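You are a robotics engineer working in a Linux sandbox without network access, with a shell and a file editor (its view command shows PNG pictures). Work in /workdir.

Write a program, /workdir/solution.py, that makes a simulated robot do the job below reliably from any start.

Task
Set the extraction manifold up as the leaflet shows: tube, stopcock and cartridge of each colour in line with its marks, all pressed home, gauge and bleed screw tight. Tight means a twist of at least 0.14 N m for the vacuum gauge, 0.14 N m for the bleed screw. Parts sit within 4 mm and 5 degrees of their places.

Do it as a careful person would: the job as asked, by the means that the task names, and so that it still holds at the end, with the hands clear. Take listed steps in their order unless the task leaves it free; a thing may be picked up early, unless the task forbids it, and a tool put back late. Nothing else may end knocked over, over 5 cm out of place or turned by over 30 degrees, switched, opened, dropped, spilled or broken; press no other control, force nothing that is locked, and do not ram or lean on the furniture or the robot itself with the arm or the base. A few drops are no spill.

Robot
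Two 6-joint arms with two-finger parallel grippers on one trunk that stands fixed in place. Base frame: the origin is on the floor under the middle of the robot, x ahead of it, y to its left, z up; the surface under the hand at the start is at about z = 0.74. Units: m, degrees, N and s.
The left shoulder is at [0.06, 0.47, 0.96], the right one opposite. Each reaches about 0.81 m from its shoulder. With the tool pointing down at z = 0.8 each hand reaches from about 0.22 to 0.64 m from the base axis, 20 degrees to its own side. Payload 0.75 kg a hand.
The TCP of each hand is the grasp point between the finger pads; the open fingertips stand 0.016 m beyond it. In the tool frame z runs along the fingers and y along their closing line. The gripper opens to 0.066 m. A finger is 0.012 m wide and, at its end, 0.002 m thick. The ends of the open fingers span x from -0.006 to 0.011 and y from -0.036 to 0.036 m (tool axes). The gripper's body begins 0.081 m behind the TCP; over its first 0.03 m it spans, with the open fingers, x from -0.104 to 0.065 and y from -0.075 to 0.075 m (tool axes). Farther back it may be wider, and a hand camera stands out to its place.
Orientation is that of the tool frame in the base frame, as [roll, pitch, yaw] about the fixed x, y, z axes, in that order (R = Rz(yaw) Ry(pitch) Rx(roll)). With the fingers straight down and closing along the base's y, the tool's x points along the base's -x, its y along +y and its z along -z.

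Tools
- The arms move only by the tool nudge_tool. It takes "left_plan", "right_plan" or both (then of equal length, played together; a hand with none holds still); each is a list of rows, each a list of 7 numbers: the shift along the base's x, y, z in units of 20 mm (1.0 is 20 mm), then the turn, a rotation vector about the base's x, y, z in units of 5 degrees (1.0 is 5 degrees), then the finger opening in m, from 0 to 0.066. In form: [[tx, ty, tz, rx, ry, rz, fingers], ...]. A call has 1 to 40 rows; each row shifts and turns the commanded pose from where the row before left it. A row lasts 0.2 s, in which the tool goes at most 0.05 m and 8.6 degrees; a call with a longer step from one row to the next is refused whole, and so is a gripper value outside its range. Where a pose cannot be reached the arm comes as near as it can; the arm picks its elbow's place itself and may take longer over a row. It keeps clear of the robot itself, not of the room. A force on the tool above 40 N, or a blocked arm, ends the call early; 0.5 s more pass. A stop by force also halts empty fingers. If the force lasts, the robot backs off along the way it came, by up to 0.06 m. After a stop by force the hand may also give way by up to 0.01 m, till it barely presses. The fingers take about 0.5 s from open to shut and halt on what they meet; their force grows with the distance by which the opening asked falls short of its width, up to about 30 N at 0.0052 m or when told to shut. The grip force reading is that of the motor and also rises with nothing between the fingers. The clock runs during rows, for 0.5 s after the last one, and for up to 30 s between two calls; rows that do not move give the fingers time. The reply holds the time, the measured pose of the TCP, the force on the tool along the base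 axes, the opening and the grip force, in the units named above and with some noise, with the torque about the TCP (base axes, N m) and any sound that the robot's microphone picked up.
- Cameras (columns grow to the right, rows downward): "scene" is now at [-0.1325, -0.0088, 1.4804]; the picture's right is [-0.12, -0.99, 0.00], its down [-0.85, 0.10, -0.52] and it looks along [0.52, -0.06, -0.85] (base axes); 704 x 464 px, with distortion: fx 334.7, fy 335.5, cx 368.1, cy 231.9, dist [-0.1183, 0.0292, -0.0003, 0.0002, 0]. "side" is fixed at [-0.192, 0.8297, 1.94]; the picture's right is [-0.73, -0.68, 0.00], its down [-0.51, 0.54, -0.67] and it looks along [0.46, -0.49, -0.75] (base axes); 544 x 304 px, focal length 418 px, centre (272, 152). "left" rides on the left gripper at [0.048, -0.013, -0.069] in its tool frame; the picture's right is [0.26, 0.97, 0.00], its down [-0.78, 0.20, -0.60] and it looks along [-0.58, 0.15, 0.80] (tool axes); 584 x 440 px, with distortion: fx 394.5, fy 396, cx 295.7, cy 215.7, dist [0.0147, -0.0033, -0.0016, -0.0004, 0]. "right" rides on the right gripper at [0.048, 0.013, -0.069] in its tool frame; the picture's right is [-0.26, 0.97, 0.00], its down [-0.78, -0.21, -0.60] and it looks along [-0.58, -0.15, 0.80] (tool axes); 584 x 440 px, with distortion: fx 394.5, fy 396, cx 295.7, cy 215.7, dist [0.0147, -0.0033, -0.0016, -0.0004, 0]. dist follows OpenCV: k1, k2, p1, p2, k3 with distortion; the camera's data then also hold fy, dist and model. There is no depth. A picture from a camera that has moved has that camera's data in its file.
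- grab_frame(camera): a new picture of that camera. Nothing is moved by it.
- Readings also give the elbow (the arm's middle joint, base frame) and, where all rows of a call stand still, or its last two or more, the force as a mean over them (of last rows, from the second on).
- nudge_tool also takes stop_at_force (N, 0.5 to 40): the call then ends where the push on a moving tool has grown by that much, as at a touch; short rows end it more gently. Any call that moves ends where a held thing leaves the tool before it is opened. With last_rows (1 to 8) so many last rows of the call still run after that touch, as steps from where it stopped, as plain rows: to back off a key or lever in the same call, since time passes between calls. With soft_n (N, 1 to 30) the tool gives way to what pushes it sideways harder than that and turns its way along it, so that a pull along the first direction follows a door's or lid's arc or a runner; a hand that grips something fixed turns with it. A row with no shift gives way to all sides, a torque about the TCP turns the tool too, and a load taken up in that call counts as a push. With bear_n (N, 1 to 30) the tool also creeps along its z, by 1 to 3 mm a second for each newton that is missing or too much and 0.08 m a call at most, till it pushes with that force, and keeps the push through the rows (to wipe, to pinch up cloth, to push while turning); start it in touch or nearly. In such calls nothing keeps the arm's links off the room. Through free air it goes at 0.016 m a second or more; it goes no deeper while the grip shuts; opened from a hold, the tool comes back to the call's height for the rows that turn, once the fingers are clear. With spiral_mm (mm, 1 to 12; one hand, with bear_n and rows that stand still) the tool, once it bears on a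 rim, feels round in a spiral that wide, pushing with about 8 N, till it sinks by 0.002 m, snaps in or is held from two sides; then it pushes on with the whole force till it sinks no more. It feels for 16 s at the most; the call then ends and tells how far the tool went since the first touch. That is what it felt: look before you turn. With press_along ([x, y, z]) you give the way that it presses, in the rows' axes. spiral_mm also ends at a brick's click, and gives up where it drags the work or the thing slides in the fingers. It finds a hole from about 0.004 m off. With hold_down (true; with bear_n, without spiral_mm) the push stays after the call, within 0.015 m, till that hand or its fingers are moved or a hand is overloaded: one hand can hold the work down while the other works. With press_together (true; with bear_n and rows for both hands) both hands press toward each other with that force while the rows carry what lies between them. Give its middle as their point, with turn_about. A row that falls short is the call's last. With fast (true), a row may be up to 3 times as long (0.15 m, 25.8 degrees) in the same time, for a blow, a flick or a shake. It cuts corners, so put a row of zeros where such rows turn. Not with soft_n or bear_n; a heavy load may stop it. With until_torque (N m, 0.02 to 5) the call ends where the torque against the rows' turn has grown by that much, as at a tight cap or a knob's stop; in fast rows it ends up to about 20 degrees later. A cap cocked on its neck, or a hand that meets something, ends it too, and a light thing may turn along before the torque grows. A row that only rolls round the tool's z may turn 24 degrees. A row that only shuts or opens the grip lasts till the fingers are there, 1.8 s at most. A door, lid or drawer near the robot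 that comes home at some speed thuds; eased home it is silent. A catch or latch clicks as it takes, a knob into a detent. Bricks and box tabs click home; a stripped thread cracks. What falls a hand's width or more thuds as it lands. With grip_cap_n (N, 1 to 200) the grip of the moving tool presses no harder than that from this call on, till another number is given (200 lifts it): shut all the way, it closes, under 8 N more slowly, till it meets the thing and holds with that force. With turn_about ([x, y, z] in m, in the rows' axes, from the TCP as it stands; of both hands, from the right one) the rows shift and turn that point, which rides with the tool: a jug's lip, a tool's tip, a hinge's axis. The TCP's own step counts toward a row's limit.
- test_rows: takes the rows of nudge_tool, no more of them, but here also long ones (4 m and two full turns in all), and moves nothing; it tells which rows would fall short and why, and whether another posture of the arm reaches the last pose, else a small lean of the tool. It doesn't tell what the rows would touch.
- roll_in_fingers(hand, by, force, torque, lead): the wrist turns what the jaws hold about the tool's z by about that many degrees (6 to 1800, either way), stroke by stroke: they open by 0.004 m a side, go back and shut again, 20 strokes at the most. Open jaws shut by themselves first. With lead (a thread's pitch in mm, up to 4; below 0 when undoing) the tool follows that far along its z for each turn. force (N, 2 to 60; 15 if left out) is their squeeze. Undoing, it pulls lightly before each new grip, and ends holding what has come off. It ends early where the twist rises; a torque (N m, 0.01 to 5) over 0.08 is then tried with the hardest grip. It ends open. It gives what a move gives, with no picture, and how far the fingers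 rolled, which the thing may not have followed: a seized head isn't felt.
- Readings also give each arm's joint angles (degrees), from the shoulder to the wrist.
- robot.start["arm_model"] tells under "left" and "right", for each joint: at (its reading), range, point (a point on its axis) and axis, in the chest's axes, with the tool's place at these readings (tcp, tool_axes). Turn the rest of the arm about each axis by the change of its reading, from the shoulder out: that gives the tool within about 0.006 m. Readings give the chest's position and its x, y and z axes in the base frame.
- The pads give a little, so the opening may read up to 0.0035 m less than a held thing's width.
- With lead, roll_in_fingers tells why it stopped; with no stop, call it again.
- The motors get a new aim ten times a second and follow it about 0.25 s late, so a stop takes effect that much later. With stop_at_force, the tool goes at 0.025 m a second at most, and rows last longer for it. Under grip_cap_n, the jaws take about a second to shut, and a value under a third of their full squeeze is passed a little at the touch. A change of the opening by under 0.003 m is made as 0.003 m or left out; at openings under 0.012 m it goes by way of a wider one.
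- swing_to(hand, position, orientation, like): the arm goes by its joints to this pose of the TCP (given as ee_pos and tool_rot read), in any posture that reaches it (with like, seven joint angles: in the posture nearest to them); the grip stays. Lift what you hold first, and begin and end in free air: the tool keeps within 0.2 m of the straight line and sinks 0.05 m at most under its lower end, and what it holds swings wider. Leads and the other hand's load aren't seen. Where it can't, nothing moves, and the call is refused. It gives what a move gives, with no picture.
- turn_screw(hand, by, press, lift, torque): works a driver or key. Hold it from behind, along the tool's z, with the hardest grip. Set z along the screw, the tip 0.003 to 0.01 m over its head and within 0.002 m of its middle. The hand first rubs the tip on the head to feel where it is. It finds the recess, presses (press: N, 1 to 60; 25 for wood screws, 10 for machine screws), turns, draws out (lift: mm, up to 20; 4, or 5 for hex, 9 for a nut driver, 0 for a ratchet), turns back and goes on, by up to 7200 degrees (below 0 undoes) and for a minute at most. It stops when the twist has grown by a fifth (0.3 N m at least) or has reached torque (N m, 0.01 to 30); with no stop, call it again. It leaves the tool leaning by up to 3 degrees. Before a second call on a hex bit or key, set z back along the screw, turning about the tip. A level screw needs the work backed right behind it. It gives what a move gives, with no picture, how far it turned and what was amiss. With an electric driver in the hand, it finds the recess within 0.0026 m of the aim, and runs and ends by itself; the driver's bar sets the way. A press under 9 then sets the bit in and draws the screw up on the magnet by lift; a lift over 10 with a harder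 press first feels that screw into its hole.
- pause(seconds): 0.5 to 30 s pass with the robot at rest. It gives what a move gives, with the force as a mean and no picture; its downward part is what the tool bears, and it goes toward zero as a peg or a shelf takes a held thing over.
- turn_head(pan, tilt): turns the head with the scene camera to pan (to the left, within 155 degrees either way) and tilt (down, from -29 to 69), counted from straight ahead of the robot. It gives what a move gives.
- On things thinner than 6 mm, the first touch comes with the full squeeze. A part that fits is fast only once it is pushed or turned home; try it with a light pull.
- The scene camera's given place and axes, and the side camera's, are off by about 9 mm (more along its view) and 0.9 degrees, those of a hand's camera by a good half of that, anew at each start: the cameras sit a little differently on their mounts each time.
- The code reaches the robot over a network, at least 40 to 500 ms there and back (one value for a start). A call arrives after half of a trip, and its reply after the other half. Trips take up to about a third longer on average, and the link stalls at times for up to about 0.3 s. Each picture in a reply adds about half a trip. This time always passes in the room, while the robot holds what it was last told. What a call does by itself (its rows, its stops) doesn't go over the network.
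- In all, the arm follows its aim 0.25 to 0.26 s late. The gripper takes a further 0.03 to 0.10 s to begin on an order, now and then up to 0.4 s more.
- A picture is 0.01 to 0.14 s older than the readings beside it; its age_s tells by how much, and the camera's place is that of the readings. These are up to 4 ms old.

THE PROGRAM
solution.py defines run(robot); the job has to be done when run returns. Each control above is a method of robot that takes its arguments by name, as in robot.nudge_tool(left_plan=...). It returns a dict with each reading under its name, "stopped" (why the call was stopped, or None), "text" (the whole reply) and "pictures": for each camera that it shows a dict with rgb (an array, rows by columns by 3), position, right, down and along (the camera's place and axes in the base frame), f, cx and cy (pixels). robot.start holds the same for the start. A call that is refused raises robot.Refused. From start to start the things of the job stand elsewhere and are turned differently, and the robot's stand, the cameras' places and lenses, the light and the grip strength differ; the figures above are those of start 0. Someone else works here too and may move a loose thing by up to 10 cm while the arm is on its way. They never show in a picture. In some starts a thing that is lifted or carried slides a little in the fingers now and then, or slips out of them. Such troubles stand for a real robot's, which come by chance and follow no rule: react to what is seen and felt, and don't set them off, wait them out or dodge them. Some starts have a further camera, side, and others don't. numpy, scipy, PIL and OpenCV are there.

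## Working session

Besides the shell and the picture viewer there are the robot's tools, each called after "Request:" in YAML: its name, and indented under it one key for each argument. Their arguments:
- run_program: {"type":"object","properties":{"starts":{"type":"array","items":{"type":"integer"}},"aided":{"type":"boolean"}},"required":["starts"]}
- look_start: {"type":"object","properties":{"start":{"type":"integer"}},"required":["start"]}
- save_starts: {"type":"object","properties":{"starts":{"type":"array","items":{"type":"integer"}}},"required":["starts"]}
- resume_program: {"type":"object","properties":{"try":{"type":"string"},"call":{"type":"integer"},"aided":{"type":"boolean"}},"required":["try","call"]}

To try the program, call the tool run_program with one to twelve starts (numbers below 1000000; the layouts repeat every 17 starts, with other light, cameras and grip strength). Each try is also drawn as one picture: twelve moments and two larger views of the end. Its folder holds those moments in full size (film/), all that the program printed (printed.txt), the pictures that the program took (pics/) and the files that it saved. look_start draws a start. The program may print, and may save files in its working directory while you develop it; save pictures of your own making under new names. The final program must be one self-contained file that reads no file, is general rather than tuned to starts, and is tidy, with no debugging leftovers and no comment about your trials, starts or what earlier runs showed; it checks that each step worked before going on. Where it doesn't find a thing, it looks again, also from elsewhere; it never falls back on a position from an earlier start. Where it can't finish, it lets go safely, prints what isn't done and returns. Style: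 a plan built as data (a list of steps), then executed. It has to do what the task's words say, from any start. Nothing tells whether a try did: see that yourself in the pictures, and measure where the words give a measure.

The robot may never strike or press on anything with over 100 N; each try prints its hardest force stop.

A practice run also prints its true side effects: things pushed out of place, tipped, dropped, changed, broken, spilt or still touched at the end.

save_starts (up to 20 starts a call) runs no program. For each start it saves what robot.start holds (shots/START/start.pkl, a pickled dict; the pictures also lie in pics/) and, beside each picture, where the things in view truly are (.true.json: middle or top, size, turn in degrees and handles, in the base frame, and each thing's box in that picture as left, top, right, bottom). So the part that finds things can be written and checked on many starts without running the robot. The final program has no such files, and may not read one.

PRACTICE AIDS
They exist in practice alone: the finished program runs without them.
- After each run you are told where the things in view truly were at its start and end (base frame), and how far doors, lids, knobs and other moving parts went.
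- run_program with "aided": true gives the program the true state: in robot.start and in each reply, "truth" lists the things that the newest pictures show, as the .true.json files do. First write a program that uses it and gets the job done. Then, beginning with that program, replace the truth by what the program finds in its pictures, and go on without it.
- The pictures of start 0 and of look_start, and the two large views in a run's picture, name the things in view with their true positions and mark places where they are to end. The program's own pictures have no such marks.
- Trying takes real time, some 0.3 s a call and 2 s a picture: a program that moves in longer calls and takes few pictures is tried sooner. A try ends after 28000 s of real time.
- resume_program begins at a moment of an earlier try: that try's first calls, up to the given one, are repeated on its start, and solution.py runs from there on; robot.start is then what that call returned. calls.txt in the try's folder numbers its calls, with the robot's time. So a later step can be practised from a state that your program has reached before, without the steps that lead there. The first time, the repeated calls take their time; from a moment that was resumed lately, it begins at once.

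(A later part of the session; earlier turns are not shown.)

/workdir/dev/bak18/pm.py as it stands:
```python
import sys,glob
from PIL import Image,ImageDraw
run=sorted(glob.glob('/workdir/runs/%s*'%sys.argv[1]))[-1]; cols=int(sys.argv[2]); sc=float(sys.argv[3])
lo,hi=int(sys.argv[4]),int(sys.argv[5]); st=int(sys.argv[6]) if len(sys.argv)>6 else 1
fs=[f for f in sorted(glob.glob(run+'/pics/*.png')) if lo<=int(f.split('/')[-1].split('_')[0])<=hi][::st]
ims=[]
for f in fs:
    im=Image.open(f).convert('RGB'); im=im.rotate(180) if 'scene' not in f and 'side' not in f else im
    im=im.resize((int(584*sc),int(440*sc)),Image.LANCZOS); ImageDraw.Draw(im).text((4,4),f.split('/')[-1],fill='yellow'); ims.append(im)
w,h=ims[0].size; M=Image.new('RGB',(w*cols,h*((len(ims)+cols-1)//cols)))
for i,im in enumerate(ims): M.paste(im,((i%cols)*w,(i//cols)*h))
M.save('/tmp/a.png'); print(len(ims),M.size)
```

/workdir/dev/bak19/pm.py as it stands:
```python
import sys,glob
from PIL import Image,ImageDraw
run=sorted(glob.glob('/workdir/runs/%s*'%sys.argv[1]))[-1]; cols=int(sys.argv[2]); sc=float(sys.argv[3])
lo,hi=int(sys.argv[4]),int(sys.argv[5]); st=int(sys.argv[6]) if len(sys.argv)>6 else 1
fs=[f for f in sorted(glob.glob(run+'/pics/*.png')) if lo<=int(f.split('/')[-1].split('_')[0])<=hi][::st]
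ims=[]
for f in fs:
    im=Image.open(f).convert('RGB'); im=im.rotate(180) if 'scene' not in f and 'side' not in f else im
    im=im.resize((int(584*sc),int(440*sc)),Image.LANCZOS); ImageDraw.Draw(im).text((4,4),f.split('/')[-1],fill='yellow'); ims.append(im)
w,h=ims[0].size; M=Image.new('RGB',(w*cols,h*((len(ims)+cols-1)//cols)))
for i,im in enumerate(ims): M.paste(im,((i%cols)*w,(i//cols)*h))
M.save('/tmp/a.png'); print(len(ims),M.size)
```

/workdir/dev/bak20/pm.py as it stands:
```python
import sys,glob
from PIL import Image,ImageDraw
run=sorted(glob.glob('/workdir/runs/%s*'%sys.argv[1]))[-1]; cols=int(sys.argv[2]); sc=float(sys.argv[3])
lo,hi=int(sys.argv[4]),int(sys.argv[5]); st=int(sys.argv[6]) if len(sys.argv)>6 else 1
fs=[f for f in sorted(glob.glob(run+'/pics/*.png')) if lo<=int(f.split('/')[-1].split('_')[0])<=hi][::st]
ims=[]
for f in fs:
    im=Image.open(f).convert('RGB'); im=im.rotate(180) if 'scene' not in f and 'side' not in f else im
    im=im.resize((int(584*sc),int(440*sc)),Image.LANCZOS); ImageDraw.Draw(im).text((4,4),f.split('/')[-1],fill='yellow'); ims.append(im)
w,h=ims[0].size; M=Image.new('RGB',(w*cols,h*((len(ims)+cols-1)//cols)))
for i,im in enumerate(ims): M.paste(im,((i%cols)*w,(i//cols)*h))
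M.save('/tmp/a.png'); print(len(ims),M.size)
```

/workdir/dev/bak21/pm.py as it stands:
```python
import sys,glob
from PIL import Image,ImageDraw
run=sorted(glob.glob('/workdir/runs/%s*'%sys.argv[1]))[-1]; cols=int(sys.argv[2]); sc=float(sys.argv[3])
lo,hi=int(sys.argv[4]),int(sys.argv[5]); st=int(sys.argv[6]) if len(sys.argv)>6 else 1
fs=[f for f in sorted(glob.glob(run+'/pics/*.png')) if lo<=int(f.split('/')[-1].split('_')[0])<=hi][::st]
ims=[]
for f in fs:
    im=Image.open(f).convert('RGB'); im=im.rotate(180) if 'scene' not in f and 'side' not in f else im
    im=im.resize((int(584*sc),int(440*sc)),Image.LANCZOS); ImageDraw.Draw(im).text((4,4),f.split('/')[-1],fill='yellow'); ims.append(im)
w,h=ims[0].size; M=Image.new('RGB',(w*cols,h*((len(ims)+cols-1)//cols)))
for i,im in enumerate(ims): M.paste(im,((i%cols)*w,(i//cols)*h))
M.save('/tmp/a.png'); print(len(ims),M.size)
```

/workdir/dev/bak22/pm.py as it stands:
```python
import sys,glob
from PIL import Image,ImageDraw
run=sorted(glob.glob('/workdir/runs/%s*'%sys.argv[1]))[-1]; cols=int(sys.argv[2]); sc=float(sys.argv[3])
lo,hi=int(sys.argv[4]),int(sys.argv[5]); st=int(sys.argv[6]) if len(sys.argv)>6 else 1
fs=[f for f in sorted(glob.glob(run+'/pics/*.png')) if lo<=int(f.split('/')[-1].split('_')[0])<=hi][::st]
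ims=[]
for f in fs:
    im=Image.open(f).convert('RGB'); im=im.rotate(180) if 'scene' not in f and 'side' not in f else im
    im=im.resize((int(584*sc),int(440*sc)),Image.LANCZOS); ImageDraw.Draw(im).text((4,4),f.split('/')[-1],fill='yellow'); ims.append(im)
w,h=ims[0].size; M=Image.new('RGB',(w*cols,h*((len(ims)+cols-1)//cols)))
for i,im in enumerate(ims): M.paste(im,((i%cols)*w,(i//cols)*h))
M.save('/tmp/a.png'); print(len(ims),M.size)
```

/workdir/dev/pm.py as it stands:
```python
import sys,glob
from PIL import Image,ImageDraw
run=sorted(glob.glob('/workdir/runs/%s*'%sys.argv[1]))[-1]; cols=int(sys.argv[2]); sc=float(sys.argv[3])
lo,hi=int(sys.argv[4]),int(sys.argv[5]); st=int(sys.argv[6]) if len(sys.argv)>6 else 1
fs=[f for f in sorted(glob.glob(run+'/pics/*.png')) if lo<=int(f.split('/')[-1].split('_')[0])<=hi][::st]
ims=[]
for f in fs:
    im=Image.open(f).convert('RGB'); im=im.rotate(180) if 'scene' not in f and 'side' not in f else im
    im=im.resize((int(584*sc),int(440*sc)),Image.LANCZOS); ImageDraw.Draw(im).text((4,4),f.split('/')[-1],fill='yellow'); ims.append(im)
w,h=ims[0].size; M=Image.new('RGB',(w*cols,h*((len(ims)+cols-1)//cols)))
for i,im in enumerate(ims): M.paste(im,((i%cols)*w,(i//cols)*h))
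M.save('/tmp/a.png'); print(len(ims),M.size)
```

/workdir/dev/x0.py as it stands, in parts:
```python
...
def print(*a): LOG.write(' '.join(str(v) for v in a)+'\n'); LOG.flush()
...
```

View /tmp/a.png

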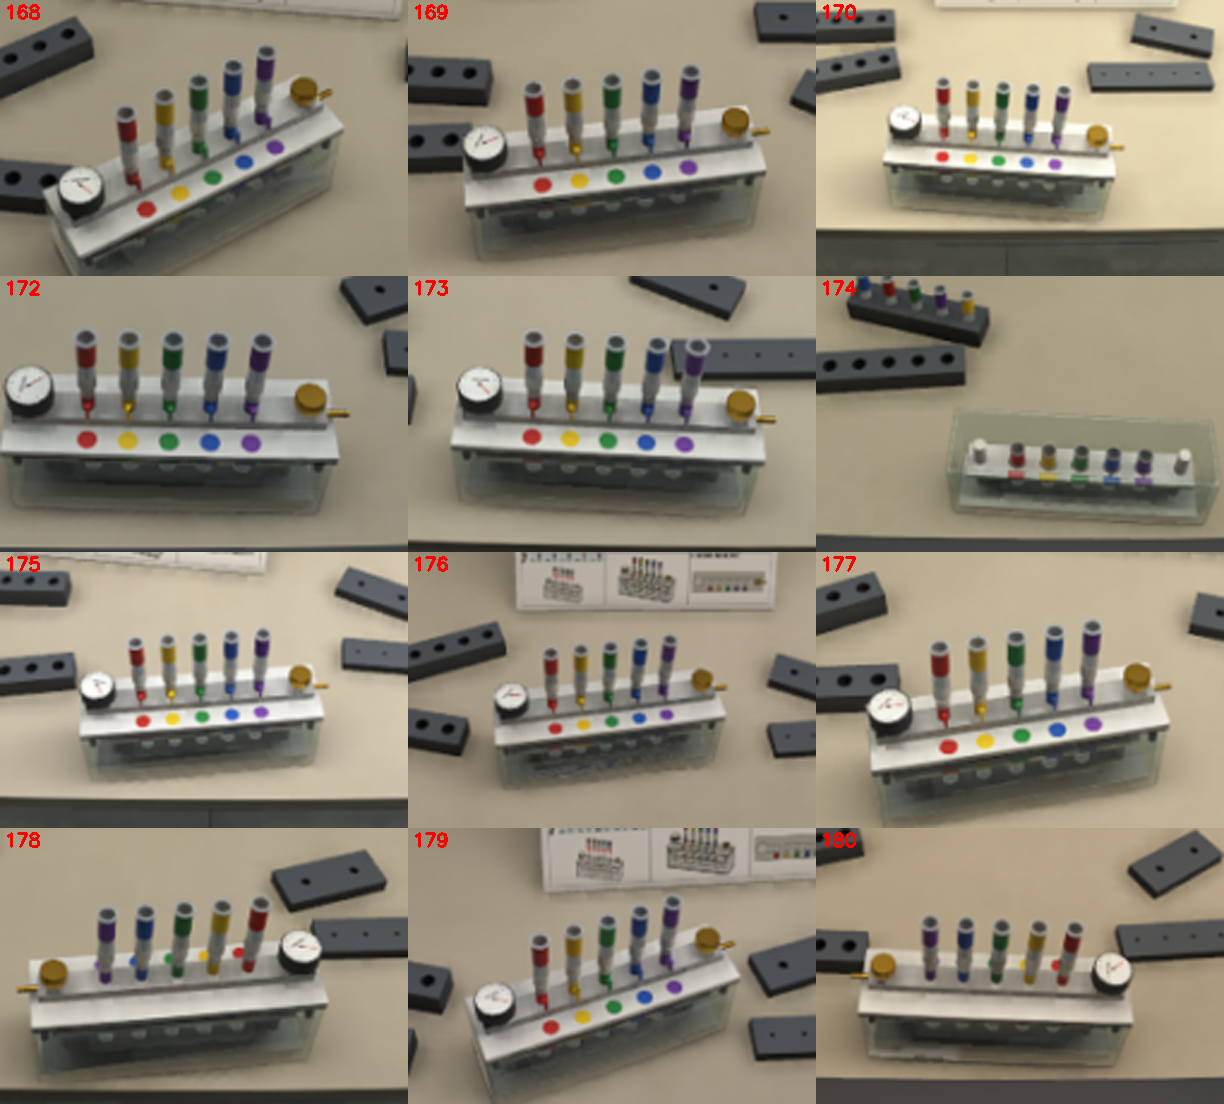

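```bash
cd /workdir/dev; sed -n 196,226p /workdir/runs/068_start174/calls.txt | cut -c1-120 | tr '\n' ';'; echo; ls /workdir/runs/068_start174/pics | grep png | sed -n 72,96p | tr '\n' ' '; cat p12_strays.py
```

```text
196 422.6 s nudge_tool;197 422.9 s grab_frame;198 426.1 s nudge_tool;199 426.4 s grab_frame;200 427.9 s nudge_tool;201 429.4 s nudge_tool;202 431.3 s nudge_tool;203 431.7 s grab_frame;204 433.8 s nudge_tool;205 441.7 s nudge_tool;206 448.1 s nudge_tool;207 448.5 s grab_frame;208 451.5 s nudge_tool;209 451.8 s grab_frame;210 454.1 s nudge_tool;211 455.6 s nudge_tool;212 457.0 s nudge_tool;213 457.4 s grab_frame;214 459.5 s nudge_tool;215 461.9 s nudge_tool;216 462.2 s grab_frame;217 465.5 s nudge_tool;218 468.0 s nudge_tool;219 476.4 s nudge_tool;220 476.8 s grab_frame;221 483.4 s nudge_tool;222 483.7 s grab_frame;223 487.6 s nudge_tool;224 487.9 s grab_frame;225 492.7 s nudge_tool;226 493.1 s grab_frame;
203_left.png 206_left.png 208_left.png 212_left.png 215_left.png 218_left.png 220_left.png 223_left.png 225_left.png 227_left.png 229_left.png 231_left.png 234_left.png 236_left.png 240_left.png 245_right.png 247_right.png 251_right.png 254_right.png 259_right.png 261_right.png 263_right.png 265_right.png 267_right.png 270_right.png # ----------------------------------------------------------------------------------------------
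# Finding a stray: a thing that has slipped out of the fingers and lies anyhow
# ----------------------------------------------------------------------------------------------

def unlikeness(seen, colours, lights):
    """How unlike (0 to 1) the seen tones are to the colours in the best of the lights."""
    expected = tones(colours[..., None, :] * np.array(lights)[:, None])
    vivid = np.linalg.norm(expected[..., 1:], axis=-1, keepdims=True)
    grain = 0.02 * np.exp(-expected[..., :1])
    slack = np.array([0.2, 0.02, 0.03]) + np.array([0, 1, 1]) * (0.35 * vivid + grain)
    return 1 - np.exp(-(((seen[..., None, :] - expected) / slack) ** 2).sum(-1).min(-1) / 4)


class Surplus:
    """What a hand camera's picture shows that is not on the map."""

    def __init__(self, picture, scene, bench, stride=3):
        self.picture, self.scene = picture, scene
        pixels = np.dstack(np.meshgrid(*[np.arange(1, size, stride) for size in picture.size]))
        self.rays = picture.rays(pixels).reshape(*pixels.shape[:2], 3)
        self.cells = np.linalg.norm(np.cross(*np.gradient(self.rays, axis=(0, 1))), axis=2)
        self.behind = np.vstack([trace(scene, picture.eye, rays.reshape(-1, 3)).reshape(rays.shape)
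                                 for rays in np.array_split(self.rays, 12)])
        self.seen = tones(picture.sample(pixels, cv2.blur(picture.colours, (stride, stride))))
        self.strange = np.min([unlikeness(self.seen, np.roll(self.behind, shift, (0, 1)), (0.65, 0.85, 1.1))
                               for shift in product((-2, 0, 2), repeat=2)], 0)
        mapped = bench.well_inside(self.point(self.rays, BENCH))
        for thing in bench.things:
            mapped |= silhouette(picture, thing, 0)[1::stride, 1::stride]
        hidden = trace(scene[:1], picture.eye, self.rays.reshape(-1, 3))[:, 0].reshape(mapped.shape) < 1
        hidden |= silhouette(picture, bench.leaflet, 9)[1::stride, 1::stride]
        self.mapped, self.shown = mapped, cv2.dilate(hidden.astype(np.uint8), np.ones((5, 5))) == 0

    def point(self, rays, height):
        """Where rays come down to a height."""
        return self.picture.eye + rays * (height - self.picture.eye[2]) / np.minimum(rays[..., 2:], -0.1)

    def evidence(self, look):
        """For each ray, by how much a material explains the picture better than the map does. Beyond
        the edge of the bench only vivid materials tell."""
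        colours = look[3] * np.array(look[:3]) + (1 - look[3]) * self.behind
        gain = self.strange - unlikeness(self.seen, colours, (0.45, 0.7, 1.0, 1.3))
        return self.shown * np.where(self.mapped, gain, (np.ptp(look[:3]) > 0.4) * (gain - 0.3))

    def blobs(self, colour):
        """The ray to each patch of a colour, and the solid angle that it fills; the largest first."""
        looks = ("black", "white") if colour == "black" else (colour,)
        mask = (np.max([self.evidence(LOOKS[look]) for look in looks], 0) > 0.3).astype(np.uint8)
        count, labels = cv2.connectedComponents(cv2.morphologyEx(mask, cv2.MORPH_CLOSE, np.ones((3, 3))))
        blobs = [(unit(self.rays[labels == k].mean(0)), self.cells[labels == k].sum()) for k in range(1, count)]
        return sorted([blob for blob in blobs if 4e-4 < blob[1] < 0.06], key=lambda blob: -blob[1])[:6]

    def rater(self, model, place, radius):
        """A function that rates poses of a model which keep within a radius of a place."""
        eye = self.picture.eye
        near = np.linalg.norm(np.cross(self.rays, place - eye), axis=2) < radius
        rays, gains = self.rays[near], np.array([self.evidence(look)[near] for look in model.looks])
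        size = np.ptp(model.corners, axis=0)[[0, 2]].prod() / np.sum((place - eye) ** 2) / self.cells[near].mean()

        def rate(frame):
            distances = model.hits(apply(inverse(frame), eye), rays @ frame[:3, :3])[0]
            return (gains[distances.argmin(1), np.arange(len(rays))] * np.isfinite(distances.min(1))).sum() / size

        return rate


def patches(views, colour):
    """The places at which two views both show a patch of a colour, the largest first."""
    found, eyes = [], np.array([view.picture.eye for view in views])[..., None]
    for blobs in product(*[view.blobs(colour) for view in views]):
        across = np.array([np.eye(3) - np.outer(ray, ray) for ray, _ in blobs])
        place = np.linalg.solve(across.sum(0), (across @ eyes).sum(0))
        width = min(np.sqrt(angle) * np.linalg.norm(place - eye) for (_, angle), eye in zip(blobs, eyes))
        meet = np.linalg.norm(across[0] @ (place - eyes[0])) < 2.5 * MM + 0.2 * width
        if meet and blobs[0][0] @ blobs[1][0] < 0.97 and -0.01 < place[2, 0] - BENCH < 0.24:
            found.append((width, place[:, 0]))
    return [place for _, place in sorted(found, key=lambda entry: -entry[0])]


def part_guesses(bench, views, model, mark, place):
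    """Rated poses of a part with its mark near a place: upright or leaning in the holes that it may have fallen
    into, and those that best explain what the views show, while it rests on something."""
    radius = np.linalg.norm(model.corners - mark, axis=1).max()
    raters, random = [view.rater(model, place, radius + 0.02) for view in views], np.random.default_rng(0)
    skin = np.linspace(model.corners[::2], model.corners[1::2], 4).reshape(-1, 3)

    def shown(frame):
        return np.mean([rate(frame) for rate in raters])

    def rated(frame):
        gaps = bench.gaps(apply(frame, skin), 0.02)
        strain = 20 * max(gaps.min() - 2 * MM, 0) + ramp(gaps, -MM, -5 * MM).mean() + 2 * apply(frame, skin.mean(0))[2]
        return shown(frame) - strain + 2 * place[2], frame

    def climbed(best, steps):
        for step in steps:
            shift, swing = random.normal(0, step, (2, 3)) * random.integers(0, 2, (2, 3))
            moved = best[1] @ pose(mark + shift, turn(swing * (1, 1, 3) * 2 / radius)) @ pose(-mark)
            best = max(best, rated(moved), key=lambda guess: guess[0])
        return best

    guesses = [rated(pose(place + random.normal(0, (2 * MM, 2 * MM, 6 * MM)), rotation) @ pose(-mark))
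               for rotation in Rotation.random(1500, random).as_matrix()]
    for count, steps in ((12, np.geomspace(5 * MM, 2 * MM, 50)), (4, np.geomspace(3 * MM, 0.7 * MM, 120))):
        seeds = []
        for guess in sorted(guesses, key=lambda guess: -guess[0]):
            if len(seeds) < count and all(lean_of(inverse(seed[1]) @ guess[1]) > 25 for seed in seeds):
                seeds.append(guess)
        guesses = [climbed(seed, steps) for seed in seeds]
    for thing, seat in bench.holes():
        frame, mouth = thing.frame @ seat, CARRIER_TOP if thing is bench.carrier else thing.size[2]
        axis = place - apply(frame, UP * (mouth * MM - seat[2, 3]))
        if np.linalg.norm((apply(frame, mark) - place) * (1, 1, 0.4)) > 10 * MM:
            if np.linalg.norm(axis) > mark[2] or unit(axis)[2] < 0.6:
                continue
            frame = pose(place, turn(np.cross(UP, unit(axis)))) @ pose(-mark)
        frame = max((frame @ planar(0, 0, yaw) for yaw in range(0, 360, 15)), key=shown)
        guesses.append((shown(frame) + 0.2, frame))
    return guesses


def row_guesses(marks):
    """Poses of the carrier or the lid that put its row of marks, each paired with a place, at those places."""
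    pairs = [(far[0] - near[0], near, here, there) for (near, here), (far, there) in product(marks, repeat=2)
             if far[0] > near[0] and abs(np.linalg.norm(there - here) - far[0] + near[0]) < 4 * MM]
    if pairs:
        _, mark, here, there = max(pairs, key=lambda pair: pair[0])
        x, y, z = unit(there - here)
        for roll in np.radians(np.arange(-105, 106, 15)):
            yield 0.0, pose(here, spin(2, np.arctan2(y, x)) @ spin(1, -np.arcsin(z)) @ spin(0, roll)) @ pose(-mark)


def make_out(bench, views):
    """The pose of the stray that two views agree on, if there is one."""
    model = bench.stray.model
    marks = [(np.array(probe[:3]) * MM, place) for probe in bench.stray.own_probes if probe[3] not in ("white", "dark")
             for place in patches(views, probe[3])[:2]]
    guesses = (guess for mark in marks for guess in part_guesses(bench, views, model, *mark))
    best, found = 0.8 if bench.stray.holds else 0.55, None
    for rating, frame in guesses if bench.stray.holds else row_guesses(marks):
        for slack, searches in ((4, (14, 6)), (4, (6, 4)), (2, (4,))):
            fits = [Fit(view.picture, model, view.scene, frame, [slack] * 3 + [1.5 * slack] * 3,
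                        model.corners.mean(0), searches) for view in views]
            frame = fits[0].moved(np.linalg.solve(sum(fit.information for fit in fits),
                                                  sum(fit.information @ fit.change for fit in fits)))
        score = np.mean([fit.support for fit in fits]) + rating
        log('GUESS %.2f' % rating, np.round([fit.support for fit in fits], 2), fmt(frame), 'lean %.0f low %.1f' % (lean_of(frame), (lowest(model, frame) - BENCH) * 1e3))  #D
        if score > best and lowest(model, frame) > BENCH - 8 * MM:
            best, found = score, frame
    return found


# How high (mm) a stray part may be taken, and by how much the tool may lean from the upright.
STRAY_HEIGHTS = {"tube": (63, 48, 25), "cartridge": (58, 46, 25), "stopcock": (31,), "gauge": (26,),
                 "bleed screw": (23,)}
STRAY_LEANS = (-45, -38, -28, -15, 0, 15, 28, 38, 46, 52)
# By how much (mm) the pads may stay short of a part that lies flat, and what that costs.
SHORT = ((0, 0.0), (4, 0.1), (7, 0.4))
# A way to take a stray part: the tool's heading, tilt and pose in the part's axes once the shutting fingers
# have swivelled the part into the start pose.
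Pick = namedtuple("Pick", "cost hand heading tilt grip start")


def picks_for(hand, stray, swivels):
    """For each tilt, the best way for a hand to take the stray part."""
    ((kind, _),), down, best = stray.holds, -stray.frame[2, :3], {}
    tried = [choice.grip[2] for choice in hand.tried if choice.errand.source.name == stray.name]
    for heading in np.degrees(np.arctan2(down[1], down[0])) + np.arange(0, 360, 15):
        ahead, aside, below = down @ spin(2, np.radians(heading))
        if abs(aside) >= 0.52:
            continue
        for lean, height, (short, cost), swivel in product(STRAY_LEANS, STRAY_HEIGHTS[kind], SHORT, swivels):
            tilt = wrap(np.degrees(np.arctan2(ahead, -below)) + lean)
            grip = held_at((0, 0, height), heading, tilt) @ lift(-short * MM)
            cost += 0.1 * (lean / 40) ** 2 + 3 * aside ** 2 + (STRAY_HEIGHTS[kind][0] - height) / 60 + abs(swivel) / 50
            cost += 0.3 * sum(np.abs(grip[2] - other).sum() < 0.15 for other in tried)
            if cost < getattr(best.get(round(tilt / 5)), "cost", np.inf):
                start = pose(UP * height * MM, turn(down * np.radians(swivel))) @ lift(-height * MM)
                cost += hand.cost_at(stray.frame @ start @ grip, opening_for(kind, start), least=0)
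                if cost < getattr(best.get(round(tilt / 5)), "cost", np.inf):
                    best[round(tilt / 5)] = Pick(cost, hand, heading, tilt, grip, start)
    return list(best.values())


def stowing(bench, pick):
    """The best way to stand the stray part in its rack with a pick."""
    (part,), choices = bench.stray.holds, []
    for rack, slot in bench.slots(part):
        errand = Errand(part.kind, bench.stray, part, rack, slot)
        cost, seat = pick.hand.best_seat(errand, pick.grip) if -46 < pick.tilt < 58 else (np.inf, slot)
        cost += pick.cost + 0.3 * ramp(pick.tilt, 0, -45) + 0.2 * ramp(pick.tilt, 30, 58)
        choices.append(Choice(cost, pick.hand, errand, pick.start, seat, pick.grip))
    return min(choices, key=lambda choice: choice.cost)


def rests_for(bench, hands):
    """Rated poses in which the stray part could lie on the open bench, so that a hand gets it into its rack."""
    (part,), rests = bench.stray.holds, []
    height, opening = STRAY_HEIGHTS[part.kind][0], opening_for(part.kind)
    lying = pose(rotation=spin(1, np.pi / 2)) @ lift(-height * MM / 2)
    picks = [Pick(0, hand, heading, tilt, held_at((0, 0, height), heading, tilt) @ lift(-4 * MM), np.eye(4))
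             for hand in hands for heading, tilt in ((0, 46), (180, -42))]
    onward = [choice for choice in (stowing(bench, pick) for pick in picks) if np.isfinite(choice.cost)]
    for (x, y, _), yaw in product(bench.open_places(), range(0, 360, 30)):
        rest = planar(x, y, yaw, BENCH + 0.02) @ lying
        rests.append((min([choice.cost + choice.hand.cost_at(rest @ choice.grip, opening, least=0)
                           for choice in onward], default=np.inf), rest))
    return sorted((rest for rest in rests if np.isfinite(rest[0])), key=lambda rest: rest[0])


def rescue(bench, hands):
    """The best next move of the stray part: into its rack, or else to where it lies better."""
    stray, (part,), choices, rests = bench.stray, bench.stray.holds, [], None
    for swivels, good in (((0,), 2.4), ((-20, 20, -40, 40, -58, 58), np.inf)):
        picks = [pick for hand in hands for pick in picks_for(hand, stray, swivels)]
        choices += [stowing(bench, pick) for pick in picks]
        for pick in picks * int(min([choice.cost for choice in choices], default=0) > 1.6):
            rests = rests_for(bench, hands) if rests is None else rests
            roll = planar(0, 0, 180 * (pick.tilt < 0) - pick.heading)
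            laid = ((cost, lift(BENCH - lowest(stray.model, rest @ roll)) @ rest @ roll) for cost, rest in rests)
            for cost, rest in islice((rest for rest in laid if np.isfinite(pick.hand.strain(rest[1] @ pick.grip))), 12):
                cost += 0.7 + pick.cost + pick.hand.cost_at(rest @ pick.grip, opening_for(part.kind), least=-3 * MM)
                errand = Errand(part.kind, stray, part, None, rest)
                choices.append(Choice(cost, pick.hand, errand, pick.start, rest, pick.grip))
        if any(choice.cost < good for choice in choices):
            return min(choices, key=lambda choice: choice.cost)
    raise Trouble(f"no hand gets at the {stray.name}")


# Where the carrier may be pinched when it lies on its side (mm from its middle, and over its base), and how far
# it is still rolled when it is let go from there.
PLATES = ((15, 48, 28), (27, 1.5, 38))


def righting(bench, hands):
    """The best way to pinch the carrier by the upper edge of a plate, and to leave it so that it tips onto its base."""
    carrier, kind, choices = bench.carrier, "carrier's edge", []
    side, opening = np.sign(carrier.frame[2, 1]), opening_for(kind)
    for hand, (y, z, roll) in product(hands * (bench.stray is carrier), PLATES):
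        edge = pose(np.array([0, side * y, z]) * MM, spin(0, -side * np.pi / 2))
        tipped = pose(rotation=spin(0, side * np.radians(roll)))
        tipped = lift(-lowest(carrier.model, tipped)) @ tipped
        spots = free_spots(bench, hand, held_at((0, 0, HANDLING["carrier"].height), 0, 0))[:1500:7]
        picks = [(awkward + hand.cost_at(carrier.frame @ edge @ grip, opening, least=0), edge @ grip)
                 for grip, awkward in grips_for(kind)]
        for cost, grip in sorted((pick for pick in picks if np.isfinite(pick[0])), key=lambda pick: pick[0])[:3]:
            for (spot_cost, spot), yaw in product(spots, (0, 180)):
                rest = spot @ planar(0, 0, yaw) @ tipped
                if np.isfinite(hand.strain(rest @ grip)) and bench.well_inside(apply(rest @ grip, -UP * 0.1)):
                    total = cost + spot_cost + roll / 50 + hand.cost_at(rest @ grip, opening, least=0)
                    choices.append(Choice(total, hand, Errand(kind, carrier, None, None, rest), np.eye(4), rest, grip))
    if not choices:
        raise Hopeless(f"the {bench.stray.name} lies on its side where no hand can right it")
    return min(choices, key=lambda choice: choice.cost)
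```

```bash
cd /workdir/dev; python - <<'E'
import cv2,glob,numpy as np
d='/workdir/runs/068_start173'
fs=sorted(glob.glob(d+'/film/*')); print([f.split('/')[-1] for f in fs])
ps=sorted(glob.glob(d+'/pics/*.png'),key=lambda f:int(f.split('/')[-1].split('_')[0])); print([p.split('/')[-1] for p in ps[-6:]])
a=cv2.imread(fs[-1]); a=cv2.resize(a[200:330,260:440],(584,440),interpolation=cv2.INTER_CUBIC)
ims=[a]+[cv2.rotate(cv2.imread(p),cv2.ROTATE_180) for p in ps[-3:]]
cv2.imwrite('/tmp/b.png',np.vstack([np.hstack(ims[:2]),np.hstack(ims[2:])]))
E
python pm.py 068_start174 3 0.7 245 265
```

```text
['00_0s.png', '01_51s.png', '02_102s.png', '03_157s.png', '04_230s.png', '05_321s.png', '06_506s.png', '07_718s.png', '08_950s.png', '09_1123s.png', '10_1314s.png', '11_1496s.png']
['823_left.png', '825_left.png', '828_left.png', '830_left.png', '832_left.png', '837_left.png']
8 (1224, 924)
```

View /tmp/b.png

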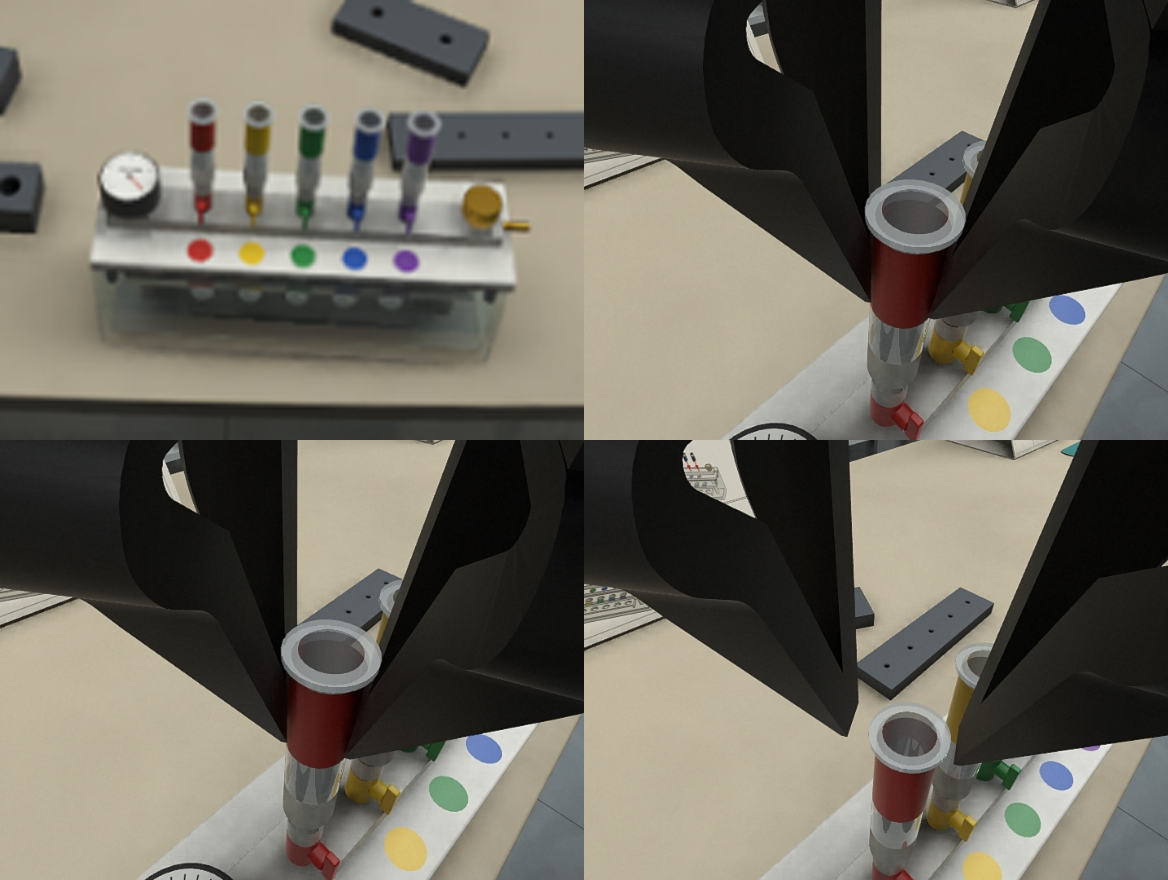

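View /tmp/a.png

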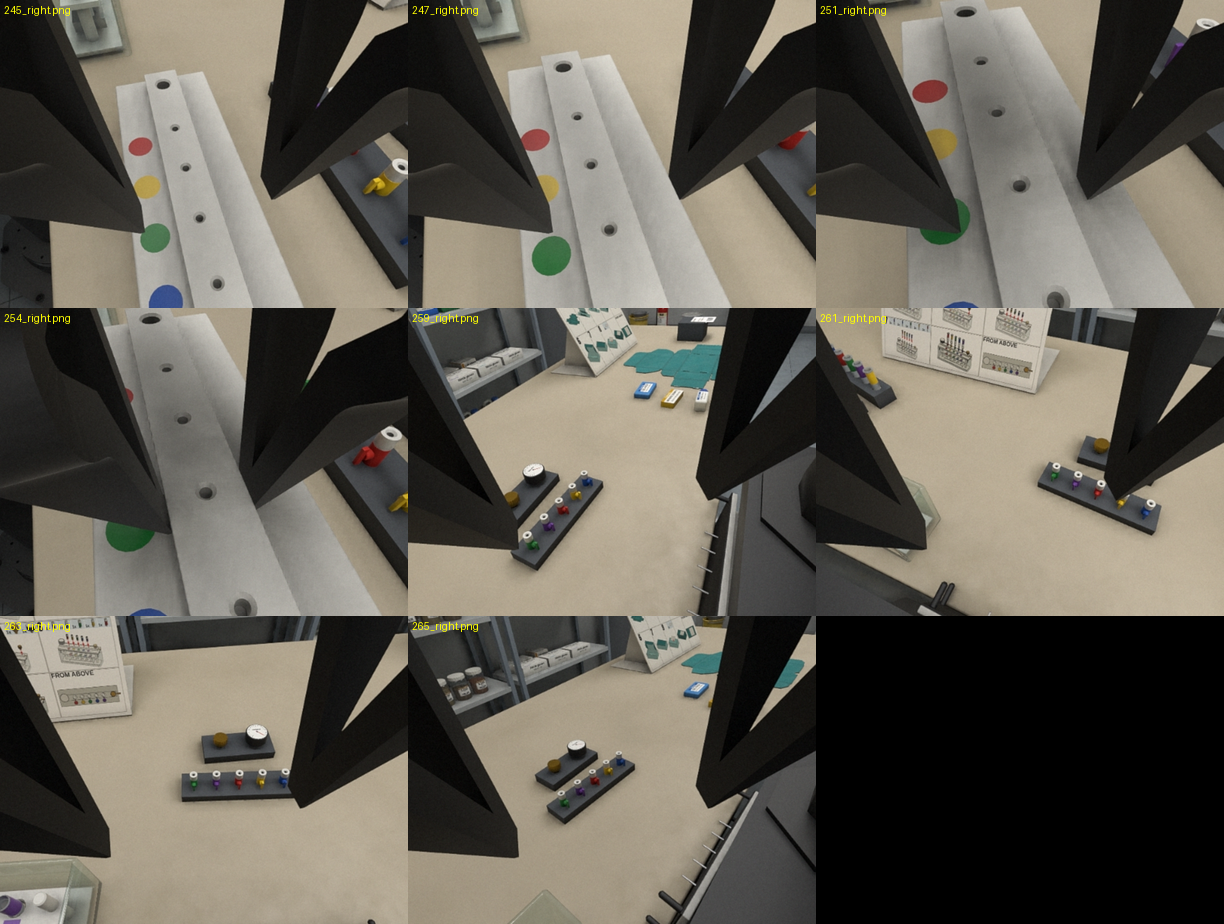

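```bash
cd /workdir; cmp solution.py runs/068_start180/solution.py && echo "same as the tried file"; python -m py_compile solution.py && echo compiles; grep -nE "open\(|pickle|truth|#D|imwrite|\.save\(|TODO|trial|earlier run|start [0-9]" solution.py; grep -nE "^(import|from) " solution.py; tail -22 solution.py
```

```text
same as the tried file
compiles
9:from collections import namedtuple
10:from contextlib import contextmanager, suppress
11:from functools import lru_cache
12:from itertools import islice, product
14:import cv2
15:import numpy as np
16:from scipy.optimize import least_squares, linear_sum_assignment
17:from scipy.sparse import csr_matrix
18:from scipy.sparse.csgraph import dijkstra
19:from scipy.spatial import ConvexHull
20:from scipy.spatial.distance import cdist
21:from scipy.spatial.transform import Rotation
    ("bring the tank within reach for the tubes", Crew.bring_tank, "tube"),
    ("put the tubes into the carrier", Crew.fit, "tube"),
    ("bring the tank within reach for the lid and its parts", Crew.bring_tank, "lid"),
    ("put the lid on", Crew.fit, "lid"),
    ("screw the gauge in", Crew.screw_in, GAUGE),
    ("screw the bleed screw in", Crew.screw_in, BLEED),
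    ("press the stopcocks home", Crew.fit, "stopcock"),
    ("press the cartridges home", Crew.fit, "cartridge"),
    ("take the hands away", Crew.park),
]


def run(robot):
    crew = Crew(robot)
    for index, (words, step, *arguments) in enumerate(PLAN):
        try:
            crew.persist(step, *arguments)
        except Exception as reason:
            crew.give_up()
            print(f"Giving up: {reason}. Not done:", "; ".join(words for words, *_ in PLAN[index:-1]))
            return
        print(f"Done: {words}")
```

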